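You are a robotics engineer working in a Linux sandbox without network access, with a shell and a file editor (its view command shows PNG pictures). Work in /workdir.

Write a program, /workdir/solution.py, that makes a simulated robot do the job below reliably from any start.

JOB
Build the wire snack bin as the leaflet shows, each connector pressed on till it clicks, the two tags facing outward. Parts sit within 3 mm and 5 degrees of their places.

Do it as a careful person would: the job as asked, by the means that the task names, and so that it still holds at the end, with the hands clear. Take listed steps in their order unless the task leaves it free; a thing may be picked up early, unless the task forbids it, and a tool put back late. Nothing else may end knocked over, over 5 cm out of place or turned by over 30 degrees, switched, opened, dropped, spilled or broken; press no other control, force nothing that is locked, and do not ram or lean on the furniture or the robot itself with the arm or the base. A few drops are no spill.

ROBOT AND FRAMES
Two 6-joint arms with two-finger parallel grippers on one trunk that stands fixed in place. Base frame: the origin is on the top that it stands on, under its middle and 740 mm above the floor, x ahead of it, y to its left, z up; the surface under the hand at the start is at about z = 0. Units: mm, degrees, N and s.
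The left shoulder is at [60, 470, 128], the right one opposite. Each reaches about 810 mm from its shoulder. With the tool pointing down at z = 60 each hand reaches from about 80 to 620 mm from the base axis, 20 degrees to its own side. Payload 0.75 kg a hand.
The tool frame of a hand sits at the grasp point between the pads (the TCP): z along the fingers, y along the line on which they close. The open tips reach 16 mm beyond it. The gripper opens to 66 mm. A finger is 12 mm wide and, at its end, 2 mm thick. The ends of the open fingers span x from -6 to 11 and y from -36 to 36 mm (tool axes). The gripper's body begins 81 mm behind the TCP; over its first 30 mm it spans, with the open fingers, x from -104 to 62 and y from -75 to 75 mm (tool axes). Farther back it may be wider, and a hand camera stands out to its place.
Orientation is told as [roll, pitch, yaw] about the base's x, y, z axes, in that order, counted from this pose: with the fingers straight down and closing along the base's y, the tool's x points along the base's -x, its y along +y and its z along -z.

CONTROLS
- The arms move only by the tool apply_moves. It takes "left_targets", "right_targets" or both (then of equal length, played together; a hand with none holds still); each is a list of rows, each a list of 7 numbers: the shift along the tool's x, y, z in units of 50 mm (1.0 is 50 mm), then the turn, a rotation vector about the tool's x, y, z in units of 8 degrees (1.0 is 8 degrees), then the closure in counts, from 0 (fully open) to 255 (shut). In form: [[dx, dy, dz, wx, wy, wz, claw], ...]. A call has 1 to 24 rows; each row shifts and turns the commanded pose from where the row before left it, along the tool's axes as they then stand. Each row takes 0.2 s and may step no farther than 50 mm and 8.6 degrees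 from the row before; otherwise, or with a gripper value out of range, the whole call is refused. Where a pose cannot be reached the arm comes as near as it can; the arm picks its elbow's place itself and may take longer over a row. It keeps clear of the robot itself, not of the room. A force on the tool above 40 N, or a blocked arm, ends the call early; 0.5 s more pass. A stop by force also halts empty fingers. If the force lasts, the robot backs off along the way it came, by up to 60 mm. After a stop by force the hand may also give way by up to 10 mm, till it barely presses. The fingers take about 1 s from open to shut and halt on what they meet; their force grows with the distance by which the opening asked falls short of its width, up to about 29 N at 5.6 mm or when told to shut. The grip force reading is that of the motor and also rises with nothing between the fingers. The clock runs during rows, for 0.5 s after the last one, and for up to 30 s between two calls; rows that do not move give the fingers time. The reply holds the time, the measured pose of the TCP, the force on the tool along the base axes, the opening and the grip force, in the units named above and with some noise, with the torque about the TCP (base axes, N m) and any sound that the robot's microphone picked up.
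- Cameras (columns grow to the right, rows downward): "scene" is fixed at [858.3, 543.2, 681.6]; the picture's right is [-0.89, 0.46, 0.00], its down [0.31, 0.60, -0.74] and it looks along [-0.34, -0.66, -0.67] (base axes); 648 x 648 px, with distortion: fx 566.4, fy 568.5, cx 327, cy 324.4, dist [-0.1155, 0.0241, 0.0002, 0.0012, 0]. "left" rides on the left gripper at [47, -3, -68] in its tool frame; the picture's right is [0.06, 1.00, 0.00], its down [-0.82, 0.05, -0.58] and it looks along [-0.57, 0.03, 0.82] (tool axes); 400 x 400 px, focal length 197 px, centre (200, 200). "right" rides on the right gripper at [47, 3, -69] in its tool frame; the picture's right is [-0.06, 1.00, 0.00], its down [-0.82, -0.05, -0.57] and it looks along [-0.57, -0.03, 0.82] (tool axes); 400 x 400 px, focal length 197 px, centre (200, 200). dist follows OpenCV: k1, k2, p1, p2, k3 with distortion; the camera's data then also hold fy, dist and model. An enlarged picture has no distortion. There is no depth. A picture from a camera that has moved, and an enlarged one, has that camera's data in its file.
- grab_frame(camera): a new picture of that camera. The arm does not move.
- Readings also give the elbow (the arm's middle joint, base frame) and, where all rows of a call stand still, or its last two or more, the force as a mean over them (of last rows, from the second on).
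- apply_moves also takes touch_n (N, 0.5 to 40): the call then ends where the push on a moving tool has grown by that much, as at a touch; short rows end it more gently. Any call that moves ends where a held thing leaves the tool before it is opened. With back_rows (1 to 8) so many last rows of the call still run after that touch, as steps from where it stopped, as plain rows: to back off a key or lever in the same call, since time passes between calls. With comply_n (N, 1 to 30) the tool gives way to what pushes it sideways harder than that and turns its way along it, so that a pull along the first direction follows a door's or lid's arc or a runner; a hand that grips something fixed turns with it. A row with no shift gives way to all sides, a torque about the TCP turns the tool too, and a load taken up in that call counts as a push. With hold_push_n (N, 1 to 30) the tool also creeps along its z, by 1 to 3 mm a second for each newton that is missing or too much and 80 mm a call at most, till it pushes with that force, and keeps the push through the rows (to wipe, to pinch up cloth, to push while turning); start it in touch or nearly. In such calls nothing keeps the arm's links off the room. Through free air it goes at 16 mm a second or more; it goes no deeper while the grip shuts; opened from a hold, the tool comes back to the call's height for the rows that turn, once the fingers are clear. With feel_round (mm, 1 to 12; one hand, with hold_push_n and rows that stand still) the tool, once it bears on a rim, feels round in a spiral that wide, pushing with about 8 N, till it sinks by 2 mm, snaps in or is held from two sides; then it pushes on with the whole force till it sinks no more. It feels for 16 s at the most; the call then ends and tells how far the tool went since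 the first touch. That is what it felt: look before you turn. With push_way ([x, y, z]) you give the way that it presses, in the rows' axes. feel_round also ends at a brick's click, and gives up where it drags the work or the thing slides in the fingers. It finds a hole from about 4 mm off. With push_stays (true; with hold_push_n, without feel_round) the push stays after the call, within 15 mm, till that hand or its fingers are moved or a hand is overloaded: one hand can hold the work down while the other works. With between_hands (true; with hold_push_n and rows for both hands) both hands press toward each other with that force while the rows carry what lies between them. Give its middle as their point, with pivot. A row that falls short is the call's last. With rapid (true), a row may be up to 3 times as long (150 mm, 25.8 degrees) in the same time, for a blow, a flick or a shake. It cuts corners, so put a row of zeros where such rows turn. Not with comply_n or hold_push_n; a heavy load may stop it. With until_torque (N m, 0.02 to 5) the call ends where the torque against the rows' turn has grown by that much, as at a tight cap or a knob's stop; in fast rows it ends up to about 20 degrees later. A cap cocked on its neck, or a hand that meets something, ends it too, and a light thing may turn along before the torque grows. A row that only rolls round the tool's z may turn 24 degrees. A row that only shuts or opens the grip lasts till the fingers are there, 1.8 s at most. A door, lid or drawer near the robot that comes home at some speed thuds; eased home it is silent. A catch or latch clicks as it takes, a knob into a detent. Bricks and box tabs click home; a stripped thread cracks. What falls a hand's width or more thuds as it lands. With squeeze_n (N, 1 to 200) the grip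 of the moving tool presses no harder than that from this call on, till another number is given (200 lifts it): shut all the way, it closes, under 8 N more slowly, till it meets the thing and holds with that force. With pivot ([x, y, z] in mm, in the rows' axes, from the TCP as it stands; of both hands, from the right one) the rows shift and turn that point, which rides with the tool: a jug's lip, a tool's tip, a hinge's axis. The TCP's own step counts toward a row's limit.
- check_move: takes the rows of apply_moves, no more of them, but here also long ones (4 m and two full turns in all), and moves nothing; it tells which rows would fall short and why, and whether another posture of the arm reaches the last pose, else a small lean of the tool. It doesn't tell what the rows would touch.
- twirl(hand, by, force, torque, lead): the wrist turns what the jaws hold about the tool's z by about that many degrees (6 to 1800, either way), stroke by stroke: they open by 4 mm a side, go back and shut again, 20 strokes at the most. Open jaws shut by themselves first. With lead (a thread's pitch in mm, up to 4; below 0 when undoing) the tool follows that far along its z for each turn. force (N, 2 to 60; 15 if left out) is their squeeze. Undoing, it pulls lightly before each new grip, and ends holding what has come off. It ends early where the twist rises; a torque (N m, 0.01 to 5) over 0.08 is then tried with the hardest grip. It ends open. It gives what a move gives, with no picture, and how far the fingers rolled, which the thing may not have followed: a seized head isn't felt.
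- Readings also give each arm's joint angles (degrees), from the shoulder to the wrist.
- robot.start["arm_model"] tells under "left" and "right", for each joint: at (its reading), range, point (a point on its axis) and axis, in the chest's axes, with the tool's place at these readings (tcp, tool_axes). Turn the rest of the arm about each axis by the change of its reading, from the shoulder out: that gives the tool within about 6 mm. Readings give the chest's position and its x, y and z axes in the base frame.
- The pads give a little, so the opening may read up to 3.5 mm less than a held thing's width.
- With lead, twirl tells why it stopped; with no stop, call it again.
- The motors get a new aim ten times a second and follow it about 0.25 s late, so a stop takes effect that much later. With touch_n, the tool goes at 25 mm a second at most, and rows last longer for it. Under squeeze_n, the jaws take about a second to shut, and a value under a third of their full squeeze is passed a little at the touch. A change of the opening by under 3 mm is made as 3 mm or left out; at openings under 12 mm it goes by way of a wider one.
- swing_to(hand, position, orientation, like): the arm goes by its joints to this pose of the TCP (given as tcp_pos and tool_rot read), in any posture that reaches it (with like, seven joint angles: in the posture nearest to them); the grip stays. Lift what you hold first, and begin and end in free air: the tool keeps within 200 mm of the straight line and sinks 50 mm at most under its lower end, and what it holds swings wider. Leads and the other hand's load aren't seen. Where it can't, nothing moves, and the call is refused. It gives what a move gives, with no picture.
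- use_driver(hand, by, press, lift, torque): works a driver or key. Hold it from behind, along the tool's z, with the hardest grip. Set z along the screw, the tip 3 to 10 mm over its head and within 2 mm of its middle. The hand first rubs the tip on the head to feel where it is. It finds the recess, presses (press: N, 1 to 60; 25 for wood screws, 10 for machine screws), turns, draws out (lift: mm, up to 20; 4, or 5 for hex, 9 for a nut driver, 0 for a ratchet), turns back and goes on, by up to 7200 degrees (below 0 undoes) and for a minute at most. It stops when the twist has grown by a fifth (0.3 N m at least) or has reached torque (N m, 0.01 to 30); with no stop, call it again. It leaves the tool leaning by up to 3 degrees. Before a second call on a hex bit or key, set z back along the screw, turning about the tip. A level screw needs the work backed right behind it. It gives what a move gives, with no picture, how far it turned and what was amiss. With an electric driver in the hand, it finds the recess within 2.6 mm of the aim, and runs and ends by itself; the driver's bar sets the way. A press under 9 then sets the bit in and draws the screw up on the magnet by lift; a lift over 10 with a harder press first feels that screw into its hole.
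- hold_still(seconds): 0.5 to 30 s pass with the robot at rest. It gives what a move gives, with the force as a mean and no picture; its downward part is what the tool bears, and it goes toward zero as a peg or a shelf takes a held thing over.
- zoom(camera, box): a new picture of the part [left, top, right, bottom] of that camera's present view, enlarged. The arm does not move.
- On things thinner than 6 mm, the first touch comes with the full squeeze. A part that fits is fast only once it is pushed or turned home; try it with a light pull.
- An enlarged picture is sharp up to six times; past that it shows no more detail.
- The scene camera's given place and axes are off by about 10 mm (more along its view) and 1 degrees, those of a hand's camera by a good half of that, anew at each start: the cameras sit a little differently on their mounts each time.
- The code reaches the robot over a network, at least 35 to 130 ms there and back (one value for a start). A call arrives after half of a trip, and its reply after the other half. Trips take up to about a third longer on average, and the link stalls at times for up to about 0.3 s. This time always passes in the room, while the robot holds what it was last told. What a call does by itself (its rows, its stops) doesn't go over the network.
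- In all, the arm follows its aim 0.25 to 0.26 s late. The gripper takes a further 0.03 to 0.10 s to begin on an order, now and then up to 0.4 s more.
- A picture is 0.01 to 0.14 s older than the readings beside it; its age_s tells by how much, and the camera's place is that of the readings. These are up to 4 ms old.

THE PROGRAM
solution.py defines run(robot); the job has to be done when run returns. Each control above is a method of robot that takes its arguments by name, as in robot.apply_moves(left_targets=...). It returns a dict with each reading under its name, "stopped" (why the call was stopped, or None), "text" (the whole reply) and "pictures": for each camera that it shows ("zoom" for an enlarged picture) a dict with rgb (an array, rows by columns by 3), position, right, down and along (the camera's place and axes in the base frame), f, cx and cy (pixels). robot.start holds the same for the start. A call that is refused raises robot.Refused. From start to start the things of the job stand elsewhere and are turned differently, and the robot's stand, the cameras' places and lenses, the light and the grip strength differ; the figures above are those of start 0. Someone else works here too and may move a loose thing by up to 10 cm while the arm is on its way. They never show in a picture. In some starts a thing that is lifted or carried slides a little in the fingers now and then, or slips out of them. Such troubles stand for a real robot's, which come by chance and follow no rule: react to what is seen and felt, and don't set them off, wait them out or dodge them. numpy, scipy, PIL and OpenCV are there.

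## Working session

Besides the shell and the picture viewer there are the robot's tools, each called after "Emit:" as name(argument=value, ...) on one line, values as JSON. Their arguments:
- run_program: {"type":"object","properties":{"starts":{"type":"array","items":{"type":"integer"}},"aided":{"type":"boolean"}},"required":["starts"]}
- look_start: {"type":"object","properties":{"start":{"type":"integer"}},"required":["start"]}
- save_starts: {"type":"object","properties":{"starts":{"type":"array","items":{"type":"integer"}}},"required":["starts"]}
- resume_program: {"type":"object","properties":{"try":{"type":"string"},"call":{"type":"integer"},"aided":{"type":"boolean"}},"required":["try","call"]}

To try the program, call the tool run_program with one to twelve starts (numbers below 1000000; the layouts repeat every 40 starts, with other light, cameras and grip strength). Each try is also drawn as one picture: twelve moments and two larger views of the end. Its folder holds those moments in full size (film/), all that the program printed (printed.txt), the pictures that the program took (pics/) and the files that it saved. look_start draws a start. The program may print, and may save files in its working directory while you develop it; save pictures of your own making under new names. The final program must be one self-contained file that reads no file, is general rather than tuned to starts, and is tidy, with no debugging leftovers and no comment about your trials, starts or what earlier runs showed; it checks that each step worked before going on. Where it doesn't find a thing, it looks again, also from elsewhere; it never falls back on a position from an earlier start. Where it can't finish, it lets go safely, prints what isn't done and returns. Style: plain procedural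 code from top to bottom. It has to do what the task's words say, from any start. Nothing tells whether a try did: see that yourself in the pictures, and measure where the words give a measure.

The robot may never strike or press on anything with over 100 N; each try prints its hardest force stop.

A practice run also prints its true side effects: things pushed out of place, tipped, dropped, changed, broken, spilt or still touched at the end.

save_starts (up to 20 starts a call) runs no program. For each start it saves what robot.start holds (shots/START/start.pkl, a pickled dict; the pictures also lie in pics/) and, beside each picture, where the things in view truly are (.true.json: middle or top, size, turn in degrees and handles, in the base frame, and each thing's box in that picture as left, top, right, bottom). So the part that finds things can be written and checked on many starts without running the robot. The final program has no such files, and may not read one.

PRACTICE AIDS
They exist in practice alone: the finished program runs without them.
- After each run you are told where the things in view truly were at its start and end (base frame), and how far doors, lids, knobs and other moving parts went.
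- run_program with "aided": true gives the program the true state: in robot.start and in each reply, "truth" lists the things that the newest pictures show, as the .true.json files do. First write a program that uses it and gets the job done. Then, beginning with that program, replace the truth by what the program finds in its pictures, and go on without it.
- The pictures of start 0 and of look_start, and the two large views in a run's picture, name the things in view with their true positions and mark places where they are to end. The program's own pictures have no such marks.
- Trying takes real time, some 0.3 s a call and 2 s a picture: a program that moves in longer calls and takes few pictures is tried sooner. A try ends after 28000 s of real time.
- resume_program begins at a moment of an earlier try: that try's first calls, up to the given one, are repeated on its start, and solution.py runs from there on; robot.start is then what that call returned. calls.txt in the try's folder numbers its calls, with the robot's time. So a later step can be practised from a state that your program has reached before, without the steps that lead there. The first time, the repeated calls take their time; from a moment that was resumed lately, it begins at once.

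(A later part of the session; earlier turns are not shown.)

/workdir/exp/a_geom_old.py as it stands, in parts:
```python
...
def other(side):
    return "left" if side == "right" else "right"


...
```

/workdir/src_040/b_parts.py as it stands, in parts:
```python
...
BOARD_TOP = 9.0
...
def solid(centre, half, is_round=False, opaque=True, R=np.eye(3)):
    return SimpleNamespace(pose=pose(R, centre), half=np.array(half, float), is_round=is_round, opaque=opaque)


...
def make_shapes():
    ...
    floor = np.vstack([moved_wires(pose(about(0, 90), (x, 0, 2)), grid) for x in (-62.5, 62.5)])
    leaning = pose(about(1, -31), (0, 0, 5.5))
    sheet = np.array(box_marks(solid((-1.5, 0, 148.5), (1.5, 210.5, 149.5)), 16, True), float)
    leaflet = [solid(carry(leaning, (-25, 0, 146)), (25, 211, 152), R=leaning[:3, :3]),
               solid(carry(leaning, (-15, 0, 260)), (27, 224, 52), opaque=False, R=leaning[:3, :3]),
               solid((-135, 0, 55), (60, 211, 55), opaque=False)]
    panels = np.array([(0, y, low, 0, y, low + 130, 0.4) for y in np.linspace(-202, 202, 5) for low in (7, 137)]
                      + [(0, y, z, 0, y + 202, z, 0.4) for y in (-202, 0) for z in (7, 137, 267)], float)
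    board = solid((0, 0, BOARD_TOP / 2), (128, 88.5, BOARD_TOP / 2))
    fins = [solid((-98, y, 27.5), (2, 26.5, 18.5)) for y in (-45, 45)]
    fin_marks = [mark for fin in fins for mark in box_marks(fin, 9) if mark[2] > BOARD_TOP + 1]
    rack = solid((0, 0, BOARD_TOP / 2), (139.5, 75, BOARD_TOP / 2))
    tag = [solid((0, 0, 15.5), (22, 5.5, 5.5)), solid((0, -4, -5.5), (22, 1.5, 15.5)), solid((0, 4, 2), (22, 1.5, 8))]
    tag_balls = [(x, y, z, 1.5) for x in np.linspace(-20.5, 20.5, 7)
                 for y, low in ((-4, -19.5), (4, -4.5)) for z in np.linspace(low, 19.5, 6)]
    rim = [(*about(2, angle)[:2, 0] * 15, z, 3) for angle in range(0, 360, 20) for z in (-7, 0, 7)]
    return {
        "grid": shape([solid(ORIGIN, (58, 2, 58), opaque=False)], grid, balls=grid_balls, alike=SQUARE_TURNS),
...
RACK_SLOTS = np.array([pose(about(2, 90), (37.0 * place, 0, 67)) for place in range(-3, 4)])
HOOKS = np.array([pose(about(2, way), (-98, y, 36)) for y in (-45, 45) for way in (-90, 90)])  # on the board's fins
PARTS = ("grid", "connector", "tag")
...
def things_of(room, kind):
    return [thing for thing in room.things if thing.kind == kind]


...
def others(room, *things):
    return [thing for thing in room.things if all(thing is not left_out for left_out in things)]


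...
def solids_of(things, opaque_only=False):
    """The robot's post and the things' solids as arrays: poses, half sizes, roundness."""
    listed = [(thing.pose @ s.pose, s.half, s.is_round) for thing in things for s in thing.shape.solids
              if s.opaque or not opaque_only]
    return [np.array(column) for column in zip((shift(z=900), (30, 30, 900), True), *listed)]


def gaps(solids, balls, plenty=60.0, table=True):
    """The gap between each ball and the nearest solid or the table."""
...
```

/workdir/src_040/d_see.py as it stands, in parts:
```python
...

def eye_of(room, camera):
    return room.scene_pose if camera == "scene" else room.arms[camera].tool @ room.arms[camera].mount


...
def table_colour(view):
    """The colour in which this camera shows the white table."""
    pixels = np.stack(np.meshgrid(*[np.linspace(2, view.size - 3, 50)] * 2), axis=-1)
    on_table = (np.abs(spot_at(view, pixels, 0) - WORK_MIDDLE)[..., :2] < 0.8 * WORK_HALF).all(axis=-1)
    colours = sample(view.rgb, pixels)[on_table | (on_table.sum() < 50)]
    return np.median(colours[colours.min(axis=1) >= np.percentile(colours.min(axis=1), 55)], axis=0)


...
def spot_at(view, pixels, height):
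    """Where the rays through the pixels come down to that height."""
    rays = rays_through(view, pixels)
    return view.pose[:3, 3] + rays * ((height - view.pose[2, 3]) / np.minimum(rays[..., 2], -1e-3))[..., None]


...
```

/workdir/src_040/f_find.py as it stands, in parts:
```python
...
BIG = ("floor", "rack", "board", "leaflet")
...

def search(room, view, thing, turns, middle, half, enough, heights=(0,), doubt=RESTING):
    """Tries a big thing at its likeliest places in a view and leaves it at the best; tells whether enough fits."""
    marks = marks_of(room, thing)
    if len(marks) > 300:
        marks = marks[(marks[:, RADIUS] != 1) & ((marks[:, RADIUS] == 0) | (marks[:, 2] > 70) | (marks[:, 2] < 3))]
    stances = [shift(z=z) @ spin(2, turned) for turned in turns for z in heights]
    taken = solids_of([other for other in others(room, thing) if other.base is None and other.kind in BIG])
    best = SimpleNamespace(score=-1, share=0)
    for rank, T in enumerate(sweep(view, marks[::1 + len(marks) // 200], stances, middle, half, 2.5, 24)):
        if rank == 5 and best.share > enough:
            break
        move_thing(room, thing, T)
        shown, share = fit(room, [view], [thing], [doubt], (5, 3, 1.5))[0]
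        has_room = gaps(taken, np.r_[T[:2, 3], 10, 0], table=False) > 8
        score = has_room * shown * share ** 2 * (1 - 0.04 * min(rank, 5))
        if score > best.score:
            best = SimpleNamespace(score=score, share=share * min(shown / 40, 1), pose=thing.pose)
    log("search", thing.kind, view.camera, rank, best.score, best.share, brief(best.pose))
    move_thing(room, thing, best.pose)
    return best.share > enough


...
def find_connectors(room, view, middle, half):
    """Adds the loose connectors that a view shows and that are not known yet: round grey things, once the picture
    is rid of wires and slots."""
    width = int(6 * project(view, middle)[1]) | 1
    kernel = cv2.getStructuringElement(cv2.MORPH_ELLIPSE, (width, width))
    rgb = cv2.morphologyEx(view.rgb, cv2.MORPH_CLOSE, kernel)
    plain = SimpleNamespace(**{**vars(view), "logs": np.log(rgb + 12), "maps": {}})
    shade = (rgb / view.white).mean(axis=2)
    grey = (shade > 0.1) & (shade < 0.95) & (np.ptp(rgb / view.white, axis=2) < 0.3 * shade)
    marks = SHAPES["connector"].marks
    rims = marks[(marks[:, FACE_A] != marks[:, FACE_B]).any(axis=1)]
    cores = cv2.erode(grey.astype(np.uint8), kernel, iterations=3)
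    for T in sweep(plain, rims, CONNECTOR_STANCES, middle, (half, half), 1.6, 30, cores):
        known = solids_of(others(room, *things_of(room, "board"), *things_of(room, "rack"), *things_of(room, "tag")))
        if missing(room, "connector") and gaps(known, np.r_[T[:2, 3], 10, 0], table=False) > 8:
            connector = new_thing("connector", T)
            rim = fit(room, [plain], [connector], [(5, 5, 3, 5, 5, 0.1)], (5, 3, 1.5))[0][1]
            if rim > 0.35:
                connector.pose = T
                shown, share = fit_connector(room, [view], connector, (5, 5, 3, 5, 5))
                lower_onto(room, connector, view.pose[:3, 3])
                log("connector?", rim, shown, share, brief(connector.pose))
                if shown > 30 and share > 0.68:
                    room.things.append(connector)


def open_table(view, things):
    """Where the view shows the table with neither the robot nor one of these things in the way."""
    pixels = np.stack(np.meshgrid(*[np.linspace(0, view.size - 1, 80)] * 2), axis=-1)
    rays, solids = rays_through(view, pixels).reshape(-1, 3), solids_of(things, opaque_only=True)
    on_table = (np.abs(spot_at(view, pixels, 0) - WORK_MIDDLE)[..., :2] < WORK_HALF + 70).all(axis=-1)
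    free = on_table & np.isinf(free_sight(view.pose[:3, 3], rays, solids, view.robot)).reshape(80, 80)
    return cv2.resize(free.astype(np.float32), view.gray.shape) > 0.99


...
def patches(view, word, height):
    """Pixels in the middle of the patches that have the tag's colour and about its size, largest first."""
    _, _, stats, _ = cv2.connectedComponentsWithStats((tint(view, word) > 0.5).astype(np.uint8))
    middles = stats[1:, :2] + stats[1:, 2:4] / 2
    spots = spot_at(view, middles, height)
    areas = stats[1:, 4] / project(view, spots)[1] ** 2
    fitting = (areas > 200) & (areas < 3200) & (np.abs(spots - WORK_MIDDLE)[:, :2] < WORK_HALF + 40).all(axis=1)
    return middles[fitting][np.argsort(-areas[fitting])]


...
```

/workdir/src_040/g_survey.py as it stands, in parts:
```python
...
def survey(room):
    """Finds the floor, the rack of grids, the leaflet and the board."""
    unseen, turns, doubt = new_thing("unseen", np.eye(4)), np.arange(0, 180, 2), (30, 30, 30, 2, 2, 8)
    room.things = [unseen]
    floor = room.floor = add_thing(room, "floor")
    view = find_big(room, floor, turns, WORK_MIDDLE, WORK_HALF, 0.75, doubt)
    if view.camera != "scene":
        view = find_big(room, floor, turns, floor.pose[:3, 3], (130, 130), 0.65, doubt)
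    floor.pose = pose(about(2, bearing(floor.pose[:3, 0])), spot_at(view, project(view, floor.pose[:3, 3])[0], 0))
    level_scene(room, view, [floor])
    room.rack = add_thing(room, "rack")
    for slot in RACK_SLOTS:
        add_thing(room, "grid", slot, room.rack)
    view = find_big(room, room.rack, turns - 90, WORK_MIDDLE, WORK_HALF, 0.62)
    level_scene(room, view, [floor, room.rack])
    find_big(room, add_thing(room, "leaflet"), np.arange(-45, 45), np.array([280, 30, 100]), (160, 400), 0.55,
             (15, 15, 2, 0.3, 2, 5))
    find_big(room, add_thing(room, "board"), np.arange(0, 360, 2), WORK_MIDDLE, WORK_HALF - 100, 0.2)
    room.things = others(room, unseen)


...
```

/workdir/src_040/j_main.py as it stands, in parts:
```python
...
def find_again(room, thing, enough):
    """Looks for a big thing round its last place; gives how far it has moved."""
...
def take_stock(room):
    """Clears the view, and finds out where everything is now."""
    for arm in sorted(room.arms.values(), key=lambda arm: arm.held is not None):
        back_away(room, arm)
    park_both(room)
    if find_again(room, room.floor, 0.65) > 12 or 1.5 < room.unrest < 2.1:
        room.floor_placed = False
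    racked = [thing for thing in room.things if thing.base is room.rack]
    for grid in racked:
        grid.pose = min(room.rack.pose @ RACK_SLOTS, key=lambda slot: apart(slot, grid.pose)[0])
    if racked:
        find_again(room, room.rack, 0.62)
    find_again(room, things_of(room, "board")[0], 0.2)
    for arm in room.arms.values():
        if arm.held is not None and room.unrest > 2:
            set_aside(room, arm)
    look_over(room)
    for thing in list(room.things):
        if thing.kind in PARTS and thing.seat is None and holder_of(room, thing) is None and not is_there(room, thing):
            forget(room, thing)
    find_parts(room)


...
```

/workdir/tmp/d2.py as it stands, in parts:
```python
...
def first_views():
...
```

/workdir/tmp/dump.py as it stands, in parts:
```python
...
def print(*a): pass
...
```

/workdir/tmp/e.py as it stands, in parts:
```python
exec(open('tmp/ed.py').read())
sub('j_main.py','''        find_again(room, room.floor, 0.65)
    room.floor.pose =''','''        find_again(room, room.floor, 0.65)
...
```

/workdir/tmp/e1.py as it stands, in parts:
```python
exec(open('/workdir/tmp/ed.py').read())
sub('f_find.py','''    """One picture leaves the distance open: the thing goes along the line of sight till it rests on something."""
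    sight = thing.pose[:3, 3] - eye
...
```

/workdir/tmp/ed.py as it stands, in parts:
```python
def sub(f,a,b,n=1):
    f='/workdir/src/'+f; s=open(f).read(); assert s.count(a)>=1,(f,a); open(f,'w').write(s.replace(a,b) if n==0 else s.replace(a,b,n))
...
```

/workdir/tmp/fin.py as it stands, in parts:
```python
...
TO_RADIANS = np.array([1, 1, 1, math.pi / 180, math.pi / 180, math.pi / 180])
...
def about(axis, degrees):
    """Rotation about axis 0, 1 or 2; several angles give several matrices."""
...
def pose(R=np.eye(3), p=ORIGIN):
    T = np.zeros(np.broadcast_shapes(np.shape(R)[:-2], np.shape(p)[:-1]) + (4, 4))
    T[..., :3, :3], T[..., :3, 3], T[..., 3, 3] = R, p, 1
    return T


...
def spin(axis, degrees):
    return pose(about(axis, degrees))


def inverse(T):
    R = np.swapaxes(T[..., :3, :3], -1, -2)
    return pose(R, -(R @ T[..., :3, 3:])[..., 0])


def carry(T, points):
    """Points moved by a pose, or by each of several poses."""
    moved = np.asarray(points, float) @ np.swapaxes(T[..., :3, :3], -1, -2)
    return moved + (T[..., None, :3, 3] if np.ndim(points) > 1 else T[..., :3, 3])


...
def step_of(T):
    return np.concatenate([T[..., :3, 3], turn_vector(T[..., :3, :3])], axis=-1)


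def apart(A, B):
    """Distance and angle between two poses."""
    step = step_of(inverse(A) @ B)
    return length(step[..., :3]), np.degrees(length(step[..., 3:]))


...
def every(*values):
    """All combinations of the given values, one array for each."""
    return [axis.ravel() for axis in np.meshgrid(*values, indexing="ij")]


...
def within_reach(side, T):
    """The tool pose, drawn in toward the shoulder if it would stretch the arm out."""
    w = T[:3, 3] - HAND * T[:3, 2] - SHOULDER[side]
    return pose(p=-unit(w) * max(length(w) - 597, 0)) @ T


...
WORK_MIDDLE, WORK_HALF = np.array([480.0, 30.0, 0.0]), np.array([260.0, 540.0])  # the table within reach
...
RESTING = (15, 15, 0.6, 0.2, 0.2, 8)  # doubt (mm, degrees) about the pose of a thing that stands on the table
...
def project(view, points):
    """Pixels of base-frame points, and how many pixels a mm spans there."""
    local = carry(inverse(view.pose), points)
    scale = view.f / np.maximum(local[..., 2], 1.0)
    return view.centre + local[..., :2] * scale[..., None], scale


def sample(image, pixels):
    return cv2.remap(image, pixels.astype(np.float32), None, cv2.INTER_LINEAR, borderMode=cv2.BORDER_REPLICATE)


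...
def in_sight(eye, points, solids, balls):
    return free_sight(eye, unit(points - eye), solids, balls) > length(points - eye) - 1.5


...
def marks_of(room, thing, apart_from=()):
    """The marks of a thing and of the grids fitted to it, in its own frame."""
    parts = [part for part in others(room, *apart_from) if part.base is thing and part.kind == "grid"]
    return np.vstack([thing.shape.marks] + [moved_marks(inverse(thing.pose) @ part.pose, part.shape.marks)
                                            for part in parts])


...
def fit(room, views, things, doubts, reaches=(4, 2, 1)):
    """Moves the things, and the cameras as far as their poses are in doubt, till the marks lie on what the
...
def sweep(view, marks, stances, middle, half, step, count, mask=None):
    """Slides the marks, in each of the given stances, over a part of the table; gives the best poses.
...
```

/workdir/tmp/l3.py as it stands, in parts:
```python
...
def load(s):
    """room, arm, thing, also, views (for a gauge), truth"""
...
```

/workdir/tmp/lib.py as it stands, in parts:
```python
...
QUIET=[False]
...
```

```bash
cd /workdir && cat tmp/ed.py && python3 - <<'E'
exec(open('tmp/ed.py').read())
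sub('b_parts.py','board = solid((0, 0, BOARD_TOP / 2), (128, 88.5, BOARD_TOP / 2))','board = solid((0, 0, BOARD_TOP / 2), (128.5, 90, BOARD_TOP / 2))')
sub('b_parts.py','fins = [solid((-98, y, 27.5), (2, 26.5, 18.5)) for y in (-45, 45)]','fins = [solid((-100, y, 27.3), (2.3, 26, 18.3)) for y in (-45, 45)]')
sub('b_parts.py','HOOKS = np.array([pose(about(2, way), (-98, y, 36)) for y in (-45, 45) for way in (-90, 90)])  # on the board\'s fins','HOOKS = np.array([pose(about(2, way), (-100, y, 36)) for y in (-45, 45) for way in (-90, 90)])  # on the board\'s fins')
sub('f_find.py','''def search(room, view, thing, turns''','''def wood_share(room, view, board):
    """How much of the board's top has the colour of wood, as far as the view shows it."""
    x, y = every(np.linspace(-115, 115, 12), np.linspace(-77, 77, 8))
    spots = carry(board.pose, np.c_[x, y, 0 * x + BOARD_TOP])
    shown = in_sight(view.pose[:3, 3], spots, solids_of(room.things, opaque_only=True), view.robot)
    red, _, blue = (sample(view.rgb, project(view, spots[None])[0])[0] / view.white).T
    return (shown & (red > 1.2 * blue)).sum() / max(shown.sum(), 20)


def search(room, view, thing, turns''')
sub('f_find.py','''        has_room = gaps(taken, np.r_[T[:2, 3], 10, 0], table=False) > 8
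''','''        if thing.kind == "board":
            share *= wood_share(room, view, thing)
        has_room = gaps(taken, np.r_[T[:2, 3], 10, 0], table=False) > 8
''')
E
cat > tmp/d6.py <<'E'
exec(open('tmp/d2.py').read().split("if __name__")[0])
QUIET[0]=True
ref=pickle.load(open('tmp/board_ref.pkl','rb'))
for name,room,view in first_views():
    b=things_of(room,'board')[0]; marks=marks_of(room,b)
    taken = solids_of([other for other in others(room, b) if other.base is None and other.kind in BIG])
    res=[]
    for rank,T in enumerate(sweep(view,marks,[spin(2,t) for t in np.arange(0,360,2)],WORK_MIDDLE,WORK_HALF-100,2.5,24)):
        b.pose=T; shown,share=fit(room,[view],[b],[RESTING],(5,3,1.5))[0]; w=wood_share(room,view,b)
        if gaps(taken, np.r_[T[:2, 3], 10, 0], table=False) > 8: res.append((shown*(share*w)**2,rank,shown,share,w,b.pose))
    res.sort(key=lambda r:-r[0]); a=res[0]; f=[r for r in res if apart(r[5],a[5])[0]>30 or apart(r[5],a[5])[1]>10]
    print(name[4:],'rank',a[1],'shown',a[2],'share %.2f wood %.2f'%a[3:5],(step_of(inverse(ref.get(name,a[5]))@a[5])/TO_RADIANS)[[0,1,5]].round(1),'false %.2f'%max([0]+[r[3]*r[4] for r in f]))
E
python3 -u tmp/d6.py
```

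```text
def sub(f,a,b,n=1):
    f='/workdir/src/'+f; s=open(f).read(); assert s.count(a)>=1,(f,a); open(f,'w').write(s.replace(a,b) if n==0 else s.replace(a,b,n))
def between(f,a,b,new):
    f='/workdir/src/'+f; s=open(f).read(); i=s.index(a); j=s.index(b,i) if b else len(s); open(f,'w').write(s[:i]+new+s[j:])
start123 rank 0 shown 112 share 0.75 wood 0.91 [-2.6 -0.2 -0.2] false 0.28
start81 rank 2 shown 112 share 0.76 wood 0.90 [-1.6 -0.2  0.1] false 0.21
start82 rank 0 shown 118 share 0.70 wood 0.88 [-1.3  1.4  0.4] false 0.37
start83 rank 0 shown 118 share 0.68 wood 0.92 [-2.4  0.6 -0.5] false 0.34
start84 rank 0 shown 118 share 0.76 wood 0.81 [ 0.1 -0.4  0. ] false 0.23
start86 rank 0 shown 112 share 0.62 wood 0.80 [ 7.3  2.9 -0.3] false 0.21
start87 rank 0 shown 118 share 0.64 wood 0.90 [-1.4  0.6  0.7] false 0.24
start89 rank 0 shown 106 share 0.76 wood 0.92 [ 0.2  0.  -0. ] false 0.14
start91 rank 0 shown 118 share 0.68 wood 0.90 [-1.5  0.8 -0.4] false 0.25
start92 rank 0 shown 118 share 0.73 wood 0.88 [-1.   1.3 -0.4] false 0.29
start93 rank 0 shown 111 share 0.62 wood 0.86 [2.5 3.  0.3] false 0.10
start94 rank 0 shown 118 share 0.74 wood 0.90 [-2.   0.5  0.2] false 0.31
start120 rank 0 shown 118 share 0.79 wood 0.89 [-1.5  0.1 -0.6] false 0.42
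start121 rank 1 shown 118 share 0.69 wood 0.93 [-1.2 -0.1  0.2] false 0.41
start122 rank 0 shown 118 share 0.70 wood 0.86 [0.2 0.6 0.4] false 0.39
start86 rank 0 shown 112 share 0.58 wood 0.80 [ 6.   3.4 -1.2] false 0.19
start87 rank 0 shown 118 share 0.64 wood 0.90 [-1.5  0.8  0.6] false 0.24
start92 rank 0 shown 118 share 0.72 wood 0.88 [-1.1  1.3 -0.1] false 0.30
start94 rank 0 shown 118 share 0.75 wood 0.90 [-1.8  0.7  0.2] false 0.35
start95 rank 0 shown 117 share 0.71 wood 0.84 [-0.6  3.6 -0.7] false 0.24
start96 rank 0 shown 118 share 0.74 wood 0.88 [-2.2  0.6  0.3] false 0.34
start97 rank 0 shown 118 share 0.69 wood 0.89 [ 0.2 -0.4 -0.1] false 0.44
start98 rank 0 shown 118 share 0.75 wood 0.83 [-2.1 -0.4  0.1] false 0.38
start99 rank 0 shown 111 share 0.55 wood 0.91 [0. 0. 0.] false 0.15
start124 rank 0 shown 118 share 0.69 wood 0.81 [-0.4 -0.2  0.1] false 0.25
start125 rank 0 shown 118 share 0.81 wood 0.85 [-0.9  0.3  0.2] false 0.37
start126 rank 0 shown 118 share 0.74 wood 0.85 [-0.6  0.  -0.1] false 0.36
start127 rank 0 shown 118 share 0.73 wood 0.84 [-2.9 -1.1 -0.7] false 0.31
start128 rank 0 shown 118 share 0.47 wood 0.86 [5.  0.9 0.8] false 0.08
start129 rank 0 shown 118 share 0.77 wood 0.91 [-0.3  0.5  0.1] false 0.31
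start130 rank 1 shown 117 share 0.62 wood 0.87 [0.9 1.1 0.6] false 0.37
start131 rank 0 shown 118 share 0.74 wood 0.87 [-1.9  1.7 -0.5] false 0.30
start132 rank 0 shown 118 share 0.72 wood 0.87 [-2.   0.7 -0.1] false 0.37
start133 rank 0 shown 118 share 0.64 wood 0.87 [-1.4  0.7  0.3] false 0.33
start97 rank 0 shown 118 share 0.71 wood 0.89 [-0.8 -0.2  0. ] false 0.38
start99 rank 0 shown 111 share 0.51 wood 0.91 [ 0.5 -1.2  1. ] false 0.15
start134 rank 0 shown 118 share 0.58 wood 0.88 [-2.3  2.7  1.1] false 0.26
start135 rank 0 shown 106 share 0.85 wood 0.85 [-1.4 -0.5 -0. ] false 0.39
start20 rank 0 shown 118 share 0.72 wood 0.90 [ 0.4 -0.6 -0.1] false 0.35
start21 rank 0 shown 118 share 0.76 wood 0.90 [-1.3  0.3 -0.4] false 0.18
start22 rank 0 shown 118 share 0.80 wood 0.92 [-2.6  1.3 -0.1] false 0.32
start23 rank 0 shown 115 share 0.74 wood 0.88 [-0.4 -0.1  0.7] false 0.18
start24 rank 0 shown 118 share 0.69 wood 0.91 [-0.2 -0.5 -0. ] false 0.20
start25 rank 0 shown 118 share 0.77 wood 0.82 [-2.8 -1.  -0.2] false 0.13
start26 rank 0 shown 111 share 0.69 wood 0.87 [-1.6 -1.1 -0.2] false 0.29
start27 rank 0 shown 118 share 0.73 wood 0.90 [-1.7  0.1  0.4] false 0.42
start28 rank 0 shown 118 share 0.74 wood 0.88 [-0.4  0.2  0.1] false 0.36
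start29 rank 0 shown 118 share 0.68 wood 0.89 [-1.7 -0.4 -0.2] false 0.08
start136 rank 0 shown 118 share 0.75 wood 0.90 [-1.6  0.1  0.2] false 0.43
start137 rank 0 shown 118 share 0.75 wood 0.89 [-0.4  0.4 -0.1] false 0.38
start60 rank 1 shown 93 share 0.80 wood 0.89 [ 0.5 -1.8 -0. ] false 0.08
start61 rank 0 shown 118 share 0.74 wood 0.90 [-1.   1.1  0.1] false 0.16
start62 rank 1 shown 117 share 0.77 wood 0.91 [-0.9  0.4  0. ] false 0.14
start63 rank 0 shown 118 share 0.75 wood 0.87 [-0.8 -0.5  0.2] false 0.23
start64 rank 0 shown 118 share 0.63 wood 0.92 [-0.1 -0.3 -0. ] false 0.30
start65 rank 0 shown 118 share 0.80 wood 0.86 [-2.5  2.6  0.3] false 0.27
start66 rank 0 shown 118 share 0.74 wood 0.85 [-1.4  0.5 -0. ] false 0.38
start67 rank 0 shown 117 share 0.74 wood 0.89 [-3.7  3.5  0.1] false 0.42
start68 rank 0 shown 111 share 0.72 wood 0.85 [-0.1 -1.9  0.2] false 0.06
start69 rank 0 shown 118 share 0.69 wood 0.91 [-1.  -0.4 -0.2] false 0.31
```

```bash
cd /workdir && python3 - <<'E'
exec(open('tmp/ed.py').read())
sub('g_survey.py','WORK_MIDDLE, WORK_HALF - 100, 0.2)','WORK_MIDDLE, WORK_HALF - 100, 0.3)')
sub('j_main.py','find_again(room, things_of(room, "board")[0], 0.2)','find_again(room, things_of(room, "board")[0], 0.2)')
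sub('d_see.py','''def eye_of(room, camera):''','''def within_reach(spots, beyond):
    return (np.abs(spots - WORK_MIDDLE)[..., :2] < WORK_HALF + beyond).all(axis=-1)


def eye_of(room, camera):''')
sub('d_see.py','''    on_table = (np.abs(spot_at(view, pixels, 0) - WORK_MIDDLE)[..., :2] < 0.8 * WORK_HALF).all(axis=-1)
''','''    on_table = within_reach(spot_at(view, pixels, 0), -0.2 * WORK_HALF)
''')
sub('f_find.py','''    on_table = (np.abs(spot_at(view, pixels, 0) - WORK_MIDDLE)[..., :2] < WORK_HALF + 70).all(axis=-1)
''','''    on_table = within_reach(spot_at(view, pixels, 0), 70)
''')
sub('f_find.py','''    fitting = (areas > 200) & (areas < 3200) & (np.abs(spots - WORK_MIDDLE)[:, :2] < WORK_HALF + 40).all(axis=1)
''','''    fitting = (areas > 200) & (areas < 3200) & within_reach(spots, 40)
''')
sub('f_find.py','''                if shown > 30 and share > 0.68:
                    room.things.append(connector)''','''                if shown > 30 and share > 0.68 and within_reach(connector.pose[:3, 3], 20):
                    room.things.append(connector)''')
E
tmp/ctx.sh 040_start63 1130 1275 190 | grep -v "match\|flips" | head -90
```

```text
1132   seen floor 917 0.94 [485.1,53.5,-1.6,-0.0,0.1,-152.9] ['off',[1.1,-2.5,-11.6],'yaw',-152.92,-153.0,'tilt',0.13,0]
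1132   seated connector 180 0.79 [-0.1,0.0,0.9] 1.85 ['off',[1.8,-3.2,-1.6],'yaw',-154.02,27.0,'tilt',1.39,0]
1141   push 10 [-4.6,2.5,11.0] [-0.3,0.7,-3.0]
1142   push 14 [-0.6,-0.2,14.8] [0.1,0.8,-2.7]
1143   push 17 [1.0,-0.6,18.1] [0.5,0.8,-2.5]
1144   push 20 [-2.0,0.7,18.6] [0.6,0.9,-2.3]
1145   TEXT apply_moves ['heard: snap']
1145   push 23 [1.2,-0.6,27.8] [0.3,0.5,-1.9]
1147 travel left 1 6.12 [350.0,500.0,290.0,180.0,40.0,112.0]
1150 CHECKPOINT connector
1150   vantage 108 3.92 3.92
1150 travel left 1 15.45 [347.5,231.0,87.7,150.7,-7.4,179.1]
1153 tag? salty [[1.04,[363.9,275.2,3.4,-89.7,0.8,142.2]],[0.97,[363.6,274.8,5.1,109.9,0.0,-37.7]],[0.96,[363.5,274.4,5.0,91.8,1.1,142.0]]]
1153   inspected tag True [363.9,275.2,3.4,-89.7,0.8,142.2] ['off',[2.9,1.2,-1.6],'yaw',142.21,143.0,'tilt',89.66,90]
1153 plan tag cost 5.45 of 266 [[363.9,275.2,5.6,-89.7,0.8,142.2],['left',81,[0.0,-13.4,23.7,180.0,-60.0,90.0]],[400.8,80.4,112.1,-0.0,0.1,-152.9]]
1153 STEP pick tag left
1153 travel left 1 5.19 [335.2,239.5,56.0,-179.0,29.7,-127.3]
1157   seen tag 141 0.71 [365.4,275.1,3.8,-90.2,0.8,142.2] ['off',[4.4,1.1,-1.2],'yaw',142.24,143.0,'tilt',90.22,90]
1157   farther tag 3 0.31
1169   TEXT apply_moves ['stops so far: 1,the hardest at 40 N','stopped in row 2 (left hand): the force on the tool passed its limit at 40 N (the readings are from after the stop); the comma
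1170   TEXT swing_to ['stops so far: 1,the hardest at 40 N']
1170 SETBACK the left arm was stopped: stopped in row 2 (left hand): the force on the tool passed its limit at 40 N (the readings are from after the stop); the commanded pose is now the meas
1170 CHECKPOINT setback
1171   TEXT apply_moves ['stops so far: 1,the hardest at 40 N']
1172   TEXT apply_moves ['stops so far: 1,the hardest at 40 N']
1173   TEXT apply_moves ['stops so far: 1,the hardest at 40 N']
1174   TEXT apply_moves ['stops so far: 1,the hardest at 40 N']
1175   TEXT apply_moves ['stops so far: 1,the hardest at 40 N']
1175 travel left 1 6.39 [350.0,500.0,290.0,180.0,40.0,112.0]
1176   TEXT apply_moves ['stops so far: 1,the hardest at 40 N']
1177   TEXT apply_moves ['stops so far: 1,the hardest at 40 N']
1178   TEXT apply_moves ['stops so far: 1,the hardest at 40 N']
1179   TEXT swing_to ['stops so far: 1,the hardest at 40 N']
1180 search floor scene 5 623.34 0.98 [486.4,53.5,1.1,0.1,0.2,-153.3]
1181 search board scene 5 20.95 0.44 [530.9,355.3,3.1,0.3,0.1,-0.9]
1183   vantage 106 3.94 3.94
1183 travel left 1 18.39 [319.3,228.4,112.1,148.2,-10.8,152.7]
1184   TEXT apply_moves ['stops so far: 1,the hardest at 40 N']
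1186 tag? salty [[1.05,[364.8,275.6,3.5,-90.5,0.8,142.1]],[0.97,[364.3,274.8,5.8,110.2,-0.7,-37.8]],[0.96,[364.5,275.1,4.5,90.5,1.3,141.9]]]
1186   inspected tag True [364.8,275.6,3.5,-90.5,0.8,142.1] ['off',[3.8,1.6,-1.5],'yaw',142.13,143.0,'tilt',90.53,90]
1186 plan tag cost 7.3 of 266 [[364.8,275.6,5.7,-90.5,0.8,142.1],['left',81,[0.0,-13.4,23.7,180.0,-60.0,90.0]],[402.1,81.2,114.9,0.1,0.2,-153.3]]
1186 STEP pick tag left
1186 travel left 1 3.86 [335.6,239.2,55.3,-179.0,30.5,-127.4]
1187   TEXT apply_moves ['stops so far: 1,the hardest at 40 N']
1190   seen tag 140 0.74 [365.6,275.1,3.9,-90.1,0.5,142.2] ['off',[4.6,1.1,-1.1],'yaw',142.19,143.0,'tilt',90.11,90]
1190   farther tag 3 -0.2
1191   TEXT apply_moves ['stops so far: 1,the hardest at 40 N']
1192   TEXT apply_moves ['stops so far: 1,the hardest at 40 N']
1193   TEXT apply_moves ['stops so far: 1,the hardest at 40 N']
1194   TEXT apply_moves ['stops so far: 1,the hardest at 40 N']
1195   TEXT apply_moves ['stops so far: 1,the hardest at 40 N']
1196   TEXT apply_moves ['stops so far: 1,the hardest at 40 N']
1197   TEXT apply_moves ['stops so far: 1,the hardest at 40 N']
1198   TEXT apply_moves ['stops so far: 1,the hardest at 40 N']
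1199   TEXT apply_moves ['stops so far: 1,the hardest at 40 N']
1199 SETBACK the left hand meets something 
1199 CHECKPOINT setback
1200   TEXT apply_moves ['stops so far: 1,the hardest at 40 N']
1201   TEXT apply_moves ['stops so far: 1,the hardest at 40 N']
1202   TEXT apply_moves ['stops so far: 1,the hardest at 40 N']
1203   TEXT apply_moves ['stops so far: 1,the hardest at 40 N']
1204   TEXT apply_moves ['stops so far: 1,the hardest at 40 N']
1204 travel left 1 4.96 [350.0,500.0,290.0,180.0,40.0,112.0]
1205   TEXT apply_moves ['stops so far: 1,the hardest at 40 N']
1206   TEXT apply_moves ['stops so far: 1,the hardest at 40 N']
1207   TEXT apply_moves ['stops so far: 1,the hardest at 40 N']
1208   TEXT swing_to ['stops so far: 1,the hardest at 40 N']
1209 search floor scene 5 616.55 0.97 [486.4,53.6,1.1,0.1,0.2,-153.3]
1210 search board scene 5 34.95 0.56 [531.0,356.1,3.4,0.2,-0.1,-0.7]
1212   vantage 92 3.98 3.87
1212 travel left 1 21.43 [308.0,243.1,132.0,154.8,-6.5,148.4]
1213   TEXT apply_moves ['stops so far: 1,the hardest at 40 N']
1215 tag? salty [[1.04,[365.7,274.9,2.5,-91.5,1.1,142.2]],[0.97,[363.5,273.3,8.1,110.3,-0.8,-37.7]],[0.96,[365.5,274.7,3.3,89.7,1.7,141.8]]]
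1215   inspected tag True [365.7,274.9,2.5,-91.5,1.1,142.2] ['off',[4.7,0.9,-2.5],'yaw',142.23,143.0,'tilt',91.48,90]
1215 plan tag cost 8.82 of 266 [[365.7,274.9,6.3,-91.5,1.1,142.2],['left',81,[0.0,-13.4,23.7,180.0,-60.0,90.0]],[402.1,81.3,114.8,0.1,0.2,-153.3]]
1215 STEP pick tag left
1215 travel left 1 3.0 [335.8,238.0,53.6,-178.7,31.5,-127.1]
1216   TEXT apply_moves ['stops so far: 1,the hardest at 40 N']
1219   seen tag 141 0.73 [365.6,275.0,4.1,-90.3,0.9,142.2] ['off',[4.6,1.0,-0.9],'yaw',142.21,143.0,'tilt',90.31,90]
1219   farther tag 3 -0.91
1220   TEXT apply_moves ['stops so far: 1,the hardest at 40 N']
1221   TEXT apply_moves ['stops so far: 1,the hardest at 40 N']
1222   TEXT apply_moves ['stops so far: 1,the hardest at 40 N']
1223   TEXT apply_moves ['stops so far: 1,the hardest at 40 N']
1224   TEXT apply_moves ['stops so far: 1,the hardest at 40 N']
1225   TEXT apply_moves ['stops so far: 1,the hardest at 40 N']
1226   TEXT apply_moves ['stops so far: 1,the hardest at 40 N']
1227   TEXT apply_moves ['stops so far: 1,the hardest at 40 N']
1228   TEXT apply_moves ['stops so far: 1,the hardest at 40 N']
1229   TEXT apply_moves ['stops so far: 1,the hardest at 40 N']
```

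```bash
cd /workdir && cat src/i_act.py
```

```text
# ------------------------------------------------------------------ looking closely

HELD = {"grid": (5, 1.5, 5, 2.5, 5, 2.5), "connector": (2, 2, 2, 0.7, 0.7, 1.2), "tag": (4, 4, 4, 5, 5, 5)}
AT_REST = {"grid": (5, 5, 5, 3, 3, 3), "connector": (6, 6, 3, 3, 3, 3), "tag": (5, 5, 5, 4, 4, 4)}
SPAN = {"grid": 100, "connector": 55, "tag": 60}  # how much of the surroundings a close look takes in
ENOUGH = {"grid": 0.7, "connector": 0.5, "tag": 0.4}  # the share of a part's marks that has to fit
LOOK_ALIKES = {"grid": CELLS[1:], "connector": spin(0, [180]), "tag": SQUARE_TURNS[1:]}
FACES = {  # points, with their normals, that tell the most about a part's pose
    "grid": np.array([(x, 0, z, 0, y, 0) for x in (-56, 0, 56) for z in (-56, 0, 56) for y in (-1, 1)]),
    "connector": np.array([(*(19 * out + z * EZ), *out) for out in (EX, EY, -EX, -EY) for z in (-5, 3)]),
    "tag": np.array([(x, 6 * y, z, 0, y, 0) for x in (-20, 20) for z in (-18, 18) for y in (-1, 1)]
                    + [(23 * x, 0, 15, x, 0, 0) for x in (-1, 1)] + [(x, 0, 22, 0, 0, 1) for x in (-20, 20)])}


def views_of(room, arm, middle, half):
    """Pictures of a spot: from this hand, the scene camera and the other hand, as far as they face it."""
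    return [look(room, camera, middle, half) for camera in (arm.side, "scene", other_arm(room, arm).side)
            if unit(carry(inverse(eye_of(room, camera)), middle))[2] > 0.72]


def fits(thing, shown, share):
    return shown >= 15 and share >= ENOUGH.get(thing.kind, 0.6)


def confirm(thing, shown, share):
    log("  seen", thing.kind, shown, share, brief(thing.pose), true_of(thing))
    if not fits(thing, shown, share):
        raise Setback(f"the {thing.kind} is not where it should be")


def go_and_see(room, thing):
    """Takes the nearest empty hand to where its camera sees the most of the thing's faces."""
    middle, holder = thing.pose[:3, 3], holder_of(room, thing)
    arm = min(room.arms.values(), key=lambda arm: (arm.held is not None, length(middle - SHOULDER[arm.side])))
    if holder is None:
        park(room, other_arm(room, arm))
    near = 85 + SPAN[thing.kind] + 70 * (holder is not None)
    options = viewpoints(room, arm, middle, near, near + 130, 2000)
    if len(options):
        points, normals = carry(thing.pose, FACES[thing.kind][:, :3]), FACES[thing.kind][:, 3:] @ thing.pose[:3, :3].T
        solids, balls = solids_of(others(room, thing), opaque_only=True), robot_balls(other_arm(room, arm))
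        eyes = carry(forward(arm.side, options), arm.mount[:3, 3])
        face_on = np.clip((unit(eyes[:, None] - points) * normals).sum(axis=2), 0, 0.75)
        seen = (face_on * [in_sight(eye, points, solids, balls) for eye in eyes]).sum(axis=1)
        cost = np.abs(options - arm.q).max(axis=1) / 100 - 8 * seen / max(seen.max(), 1)
        log("  vantage", len(options), seen.max(), seen[np.argmin(cost)])
        travel(room, arm, options[np.argmin(cost + room.chance.uniform(0, room.unrest, len(cost)))], FULL_OPENING)
    return arm


def inspect(room, thing):
    """A close look tells how a loose part lies."""
    arm = go_and_see(room, thing)
    views = [look(room, camera, thing.pose[:3, 3], SPAN[thing.kind] * (1.3 if thing.kind == "grid" else 1))
             for camera in (arm.side, "scene")]
    if thing.kind == "connector":
        shown, share = fit_connector(room, views, thing, (6, 6, 6, 6, 6))
        found = shown > 15 and share > 0.7
    elif thing.kind == "grid":
        known = thing.pose
        for pair in (views[::-1], views):
            guesses = grid_guesses(room, pair[0], thing, project(pair[0], known[:3, 3])[0])
            found = place_grid(room, pair, thing, [known] + guesses)
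            if found:
                break
    else:
        pixels = patches(views[0], thing.word, thing.pose[2, 3])
        found = len(pixels) and place_tag(room, views, thing, pixels[0]) > 0.85 - room.unrest / 25
    log("  inspected", thing.kind, found, brief(thing.pose), true_of(thing))
    if not found:
        forget(room, thing)
        raise Setback(f"the {thing.kind} is not where it should be")


def ways_to_slide(arm):
    """How a held part may have moved: between the pads, and a grid also round a wire that they pinch."""
    pads = arm.tool @ shift(z=PAD)
    x, z, swung = every(np.arange(-12, 13, 2), np.arange(-12, 13, 2), np.arange(-40, 41, 2.5))
    ways = [pose(about(1, swung), np.c_[x, 0 * x, z])]
    for wire in arm.grip[:3, :3].T[::2] if arm.held.kind == "grid" else ():
        ways.append(pose(Rotation.from_rotvec(np.outer(np.arange(-25, 25, 0.5), wire), degrees=True).as_matrix()))
    return [pads @ way @ inverse(pads) for way in ways]


def gauge(room, arm, views, also=()):
    """Measures how the part lies in the fingers, and where the things in `also` stand. If it is not as it was,
    the ways in which it may have slid are tried; a grid may be a whole cell off, the others another way round."""
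    thing, enough = arm.held, ENOUGH[arm.held.kind]
    for each in also:
        confirm(each, *locate(room, views, each))
    for view in views:
        view.doubt = view.doubt * (1 if also or view.camera == views[0].camera else 3)
    posed = [thing, *also, *views]
    first, trials = [each.pose for each in posed], []

    def adopt(poses):
        for each, T in zip(posed, poses):
            move_thing(room, each, T)

    def attempt(T, handicap, aligned=False):
        adopt([T] + first[1:])
        if aligned:
            align(room, views, thing)
        for reaches in ((5, 2.5, 1.2), (2, 1.2)):
            shown, share = fit(room, views, [thing, *also], [HELD[thing.kind]] + [RESTING] * len(also), reaches)[0]
        likeness = 150 * tag_scores(room, views, thing, thing.pose[None])[0] if thing.kind == "tag" else 0
        trials.append((shown * (share - enough) + likeness - handicap, shown, share, [each.pose for each in posed]))
        trials.sort(key=lambda trial: -trial[0])

    def in_doubt():
        return trials[0][2] < enough + 0.2

    attempt(first[0], 0)
    if in_doubt() and not also:
        attempt(first[0], 3, aligned=True)
    if in_doubt():
        adopt(first)
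        for slides in 2 * ways_to_slide(arm):
            thing.pose = best_pose(room, views, thing, slides @ thing.pose)
        attempt(thing.pose, 6, aligned=not also)
    for T in trials[0][3][0] @ LOOK_ALIKES[thing.kind] if in_doubt() or thing.kind == "tag" else ():
        attempt(T, 13, aligned=not also)
    _, shown, share, poses = trials[0]
    adopt(poses)
    log("  trials", len(trials), [t[:3] for t in trials[:3]], "grip change", step_of(inverse(arm.grip) @ inverse(arm.tool) @ thing.pose) / TO_RADIANS, [step_of(inverse(v.taken_at) @ v.pose)[:3] for v in views])
    confirm(thing, shown, share)
    arm.grip = inverse(arm.tool) @ thing.pose
    if apart(first[0], thing.pose)[1] > 15:
        raise Setback(f"the {thing.kind} has turned in the fingers")


# ------------------------------------------------------------------ handling the parts

EMPTY = 0.3  # below this opening there is nothing between the fingers
LET_GO_WITHIN = {"grid": (2.3, 2.3, 3, 2.5), "connector": (2.3, 2.3, 9, 8), "tag": (1.4, 3.5, 9, 8)}  # x, y, z, angle
SEATED_WITHIN = {"grid": (3.8, 2.8, 4.5), "connector": (2.8, 10.8, 12.5), "tag": (2.2, 2.8, 4.5)}  # aside, above, angle


def pinch(room, thing, hold):
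    """The last stretch to a grasp, along the fingers; then they shut."""
    arm, T = hold.arm, thing.pose @ hold.tool
    way = T[:3, 2]
    glide(room, arm, T @ shift(z=-24))
    settle(room, arm, T @ shift(z=-16), way, across=1.2, along=4)
    if ease_to(room, arm, T @ shift(z=-hold.sink / 2), way, step=6) > 3:
        raise Setback(f"the {arm.side} hand meets something")
    settle(room, arm, T @ shift(z=-hold.sink / 2), way, across=1.0, along=1.5, tries=4)
    if hold.sink:
        ease_to(room, arm, T @ shift(z=hold.sink), way, step=2.5, limit=4)
    if hold.sink or miss(arm, T, ORIGIN) @ way > 1.5:
        relax(room, arm)
    set_fingers(room, arm, 0)
    log("  shut", arm.width, "for", hold.width, miss(arm, T, ORIGIN))
    if arm.width < EMPTY or abs(arm.width - hold.width) > 2.5:
        raise Setback(f"the fingers do not have the {thing.kind} as they should")


def take_hold(room, thing, hold):
    pinch(room, thing, hold)
    x, _, z = (inverse(hold.arm.tool) @ thing.pose @ hold.tool)[:3, 3]
    hold.arm.held, hold.arm.grip = thing, shift(x, 0, z) @ inverse(hold.tool)
    thing.base = thing.seat = None


def let_go(room, arm, opening):
    relax(room, arm)
    arm.held = None
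    set_fingers(room, arm, opening)
    glide(room, arm, arm.tool @ shift(z=-18))
    glide(room, arm, arm.tool @ shift(z=18 - BACK_OFF))


def pick_up(room, thing, step):
    arm = step.arm
    park(room, other_arm(room, arm))
    travel(room, arm, joints_for(arm.side, thing.pose @ step.tool @ shift(z=-BACK_OFF)), step.opening)
    views = views_of(room, arm, thing.pose[:3, 3], SPAN[thing.kind])
    if thing.base is room.rack:
        confirm(room.rack, *locate(room, views, room.rack))
        confirm(thing, *fit(room, views, [thing, room.rack], [IN_RACK, RESTING], (2, 1.2))[0])
    else:
        known, sight = thing.pose[:3, 3], unit(thing.pose[:3, 3] - views[0].pose[:3, 3])
        confirm(thing, *locate(room, views, thing, AT_REST[thing.kind]))
        farther = (thing.pose[:3, 3] - known) @ sight  # one picture tells little about this
        log("  farther", thing.kind, len(views), farther)
        thing.pose = pose(p=(np.clip(farther, -4, 4) - farther) * sight) @ thing.pose
    take_hold(room, thing, step)
    if ease_to(room, arm, shift(z=LIFT) @ arm.tool, EZ, step=12, near=3, limit=14) > 8:
        raise Setback(f"the {thing.kind} does not come free")


def hand_over(room, thing, step):
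    giver = holder_of(room, thing)
    taker = other_arm(room, giver)
    park(room, taker)
    travel(room, giver, joints_for(giver.side, step.place @ inverse(giver.grip)))
    views = views_of(room, go_and_see(room, thing), thing.pose[:3, 3], SPAN[thing.kind])
    gauge(room, giver, views)
    travel(room, taker, joints_for(taker.side, thing.pose @ step.next.tool @ shift(z=-BACK_OFF)), step.next.opening)
    gauge(room, giver, views_of(room, taker, thing.pose[:3, 3], SPAN[thing.kind]) + views[:1])
    take_hold(room, thing, step.next)
    let_go(room, giver, step.opening)
    park(room, giver)


def put_down(room, thing, step):
    arm, T = step.arm, step.place @ inverse(step.arm.grip)
    park(room, other_arm(room, arm))
    travel(room, arm, joints_for(arm.side, shift(z=LIFT) @ T))
    gauge(room, arm, views_of(room, arm, thing.pose[:3, 3], SPAN[thing.kind]))
    T = step.place @ inverse(arm.grip)
    glide(room, arm, shift(z=12) @ T)
    ease_to(room, arm, shift(z=-0.5) @ T, -EZ, step=4, limit=4)
    let_go(room, arm, step.opening)


def roomy_approach(room, arm, T):
    """Joint angles a little above T, to the side that has the most room."""
    ways = np.vstack([about(2, np.arange(0, 360, 30)) @ (34, 0, 22), 40 * EZ])
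    q = joints_for(arm.side, pose(p=np.array([0.3, 0.65, 1])[:, None, None] * ways) @ T, joints_for(arm.side, T))
    cost = posture_cost(q).max(axis=0)
    fair = np.isfinite(cost)
    if not fair.any():
        raise Setback(f"the {arm.side} arm cannot reach that far")
    cost[fair] -= np.minimum(clearance(room, arm, q[:, fair], bulk(arm)), 24).sum(axis=0) / 6
    return q[-1, np.argmin(cost)]


def off_seat(room, thing, seat):
    """Shift (the floor's axes) and angle between a part and its seat."""
    _, wide = apart(room.floor.pose @ seat.place @ thing.shape.alike, thing.pose)
    return carry(inverse(room.floor.pose), thing.pose[:3, 3]) - seat.place[:3, 3], wide.min()


def fit_in(room, thing, step):
    """Lowers the part onto its seat. A tag comes from outside and leans its long leg on the wire, which leads it."""
    arm, floor, drop, is_tag = step.arm, room.floor, DROP[thing.kind], thing.kind == "tag"
    place = inverse(floor.pose) @ shift(z=-drop) @ step.place

    def tool_at(height, inward=0.0):
        return floor.pose @ shift(0, inward * is_tag, height) @ place @ inverse(arm.grip)

    def check():
        middle = thing.pose[:3, 3] - 25 * EZ * (thing.kind == "grid")
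        gauge(room, arm, views_of(room, arm, middle, SPAN[thing.kind] + 15), [floor])
        return carry(inverse(arm.tool), thing.pose[:3, 3] - 56 * EZ * (thing.kind == "grid"))

    def lower(lean):
        """Where a connector's slots miss the wires, it is twisted to and fro."""
        grip = arm.grip
        for twist in (0, 0, 3, -3, -6, 6) if thing.kind == "connector" else (0, 0):
            arm.grip = grip @ spin(2, twist)
            left = ease_to(room, arm, tool_at(drop - 1, lean), -EZ, lowest, step=2.5, limit=6)
            log("  twist", twist, left)
            if left > 0.7:
                relax(room, arm)
            if left < 3:
                return
        arm.grip = grip

    park(room, other_arm(room, arm))
    travel(room, arm, roomy_approach(room, arm, tool_at(HOVER, -6)))
    watcher = go_and_see(room, thing)
    lowest = check()
    for lean in (1.5, 3.0, 4.0):
        glide(room, arm, tool_at(HOVER + 2, -6))
        settle(room, arm, tool_at(HOVER, -6), -EZ, lowest, across=1.0)
        lowest = check()
        settle(room, arm, tool_at(HOVER - 2, lean), -EZ, lowest)
        lower(lean)
        lowest = check()
        off, angle = off_seat(room, thing, step.seat)
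        if is_tag and off[2] < 9 and abs(off[0]) > 1:
            settle(room, arm, tool_at(drop - 1), -EZ, lowest, tries=4)
            lowest = check()
            off, angle = off_seat(room, thing, step.seat)
        log("  lowered", off, angle)
        if (np.abs(off) < LET_GO_WITHIN[thing.kind][:3]).all() and angle < LET_GO_WITHIN[thing.kind][3]:
            let_go(room, arm, step.opening)
            thing.pose, thing.base, thing.seat = floor.pose @ place, floor, step.seat
            check_seated(room, [thing], arm, SPAN[thing.kind] + 15)
            return park(room, watcher)
        ease_to(room, arm, shift(z=HOVER - off[2]) @ arm.tool, EZ, step=8, near=2)
    raise Setback(f"the {thing.kind} does not go onto its seat")


def misplaced(room, parts, arm, half):
    """Those of the parts that pictures from where the arms stand do not show on their seats."""
    views = views_of(room, arm, np.mean([part.pose[:3, 3] for part in parts], axis=0), half)
    confirm(room.floor, *locate(room, views, room.floor))
    wrong = []
    for part in parts:
        part.pose = room.floor.pose @ part.seat.place
        if part.kind == "tag":
            part.pose = slid_along(room, views, part, part.pose)
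        shown, share = fit(room, views, [part, room.floor], [(2, 2, 3, 2, 2, 2), RESTING], (4, 2, 1.2))[0]
        off, angle = off_seat(room, part, part.seat)
        log("  seated", part.kind, shown, share, off, angle, true_of(part))
        if not fits(part, shown, share) or np.greater([length(off[:2]), off[2], angle], SEATED_WITHIN[part.kind]).any():
            wrong.append(part)
    return wrong


def check_seated(room, parts, arm, half):
    """A part that does not seem to sit right gets two more looks from close by, and then counts as loose."""
    for part in misplaced(room, parts, arm, half) if parts else ():
        if all(misplaced(room, [part], go_and_see(room, part), SPAN[part.kind] + 15) for _ in range(2)):
            part.base = part.seat = None
            raise Setback(f"a {part.kind} does not sit right")


def straighten(room, grid):
    """A grid may lean in its slots so far that no connector goes over it; a pinch sets it upright."""
    grasps, seat = SimpleNamespace(**vars(grasps_for(room, "grid"))), grid.seat
    grasps.cost = np.where(grasps.sink > 0, np.inf, grasps.cost)
    _, arm, number = best_hold(room, grasps, [room.floor.pose @ seat.place], 0, [grid])
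    if arm is not None:
        hold = hold_of(grasps, arm, number)
        log("STEP straighten", arm.side, brief(hold.tool))
        park(room, other_arm(room, arm))
        backed_off = room.floor.pose @ seat.place @ hold.tool @ shift(z=-BACK_OFF)
        travel(room, arm, joints_for(arm.side, backed_off), hold.opening)
        confirm(room.floor, *locate(room, views_of(room, arm, grid.pose[:3, 3], SPAN["grid"] + 15), room.floor))
        grid.pose = room.floor.pose @ seat.place
        pinch(room, grid, hold)
        let_go(room, arm, hold.opening)
        check_seated(room, [grid], arm, SPAN["grid"] + 15)


def press_home(room, connector):
    """Presses on a connector, over the grids that carry it, harder and harder till it clicks."""
    options, place = grasps_for(room, "press"), connector.seat.place
    spot = shift(*(-5.5 * np.sign(place[:2, 3])), 10) @ place
    _, arm, number = best_hold(room, options, [room.floor.pose @ spot], LIFT)
    if arm is None:
        raise Setback("no hand reaches the connector's top")
    tool = spot @ shift(z=-PRESS_GAP) @ options.pose[number]
    tip = carry(inverse(tool), spot[:3, 3])
    park(room, other_arm(room, arm))
    travel(room, arm, joints_for(arm.side, shift(z=LIFT) @ room.floor.pose @ tool))
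    if misplaced(room, [connector], arm, SPAN["connector"] + 15):
        raise Setback("the connector does not sit right")
    T, clicks = room.floor.pose @ tool, room.clicks
    glide(room, arm, shift(z=14) @ T)
    settle(room, arm, shift(z=10) @ T, -EZ, tip, across=1.0)
    ease_to(room, arm, shift(z=-4) @ T, -EZ, tip, step=3, limit=4)
    try:
        for force in (10, 14, 17, 20, 23, 26, 29, 31, 33, 35, 36):
            aside = miss(arm, T, tip)[:2]
            if room.clicks == clicks and length(aside) < 8:
                push(room, arm, T, force, aside)
                log("  push", force, arm.force, miss(arm, T, tip))
    finally:
        connector.clicked = room.clicks > clicks
    relax(room, arm)
    glide(room, arm, shift(z=LIFT) @ arm.tool)
    if not connector.clicked:
        raise Setback("the connector does not click")


def bring(room, thing, seat):
    """Takes a part to its seat, hold by hold."""
    actions = {"pick": pick_up, "hand over": hand_over, "put down": put_down, "fit": fit_in}
    for _ in range(9):
        if holder_of(room, thing) is None and thing.base is None:
            inspect(room, thing)
        step = plan(room, thing, seat)
        log("STEP", step.action, thing.kind, step.arm.side)
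        try:
            actions[step.action](room, thing, step)
        except Setback:
            room.failed.append((thing.kind, step.node))
            raise
        if thing.seat is seat:
            return
    raise Setback(f"the {thing.kind} does not get to its seat")


def slide_floor(room, goal, hold):
    """Takes the floor, with all that is on it, and slides it to the goal."""
    floor, arm, start = room.floor, hold.arm, room.floor.pose
    log("STEP slide", arm.side, brief(start @ hold.tool))
    park(room, other_arm(room, arm))
    travel(room, arm, joints_for(arm.side, start @ hold.tool @ shift(z=-BACK_OFF)), hold.opening)
    confirm(floor, *locate(room, views_of(room, arm, carry(start, hold.tool[:3, 3] / 2), 150), floor))
    pinch(room, floor, hold)
    grasped = arm.tool
    for share in (0.25, 0.5, 0.75, 1):
        glide(room, arm, blend(start, goal, share) @ inverse(start) @ grasped)
    move_thing(room, floor, pose(goal[:3, :3], goal[:3, 3] + (floor.pose - start)[:3, 3]))
    let_go(room, arm, hold.opening)
    park(room, arm)
```

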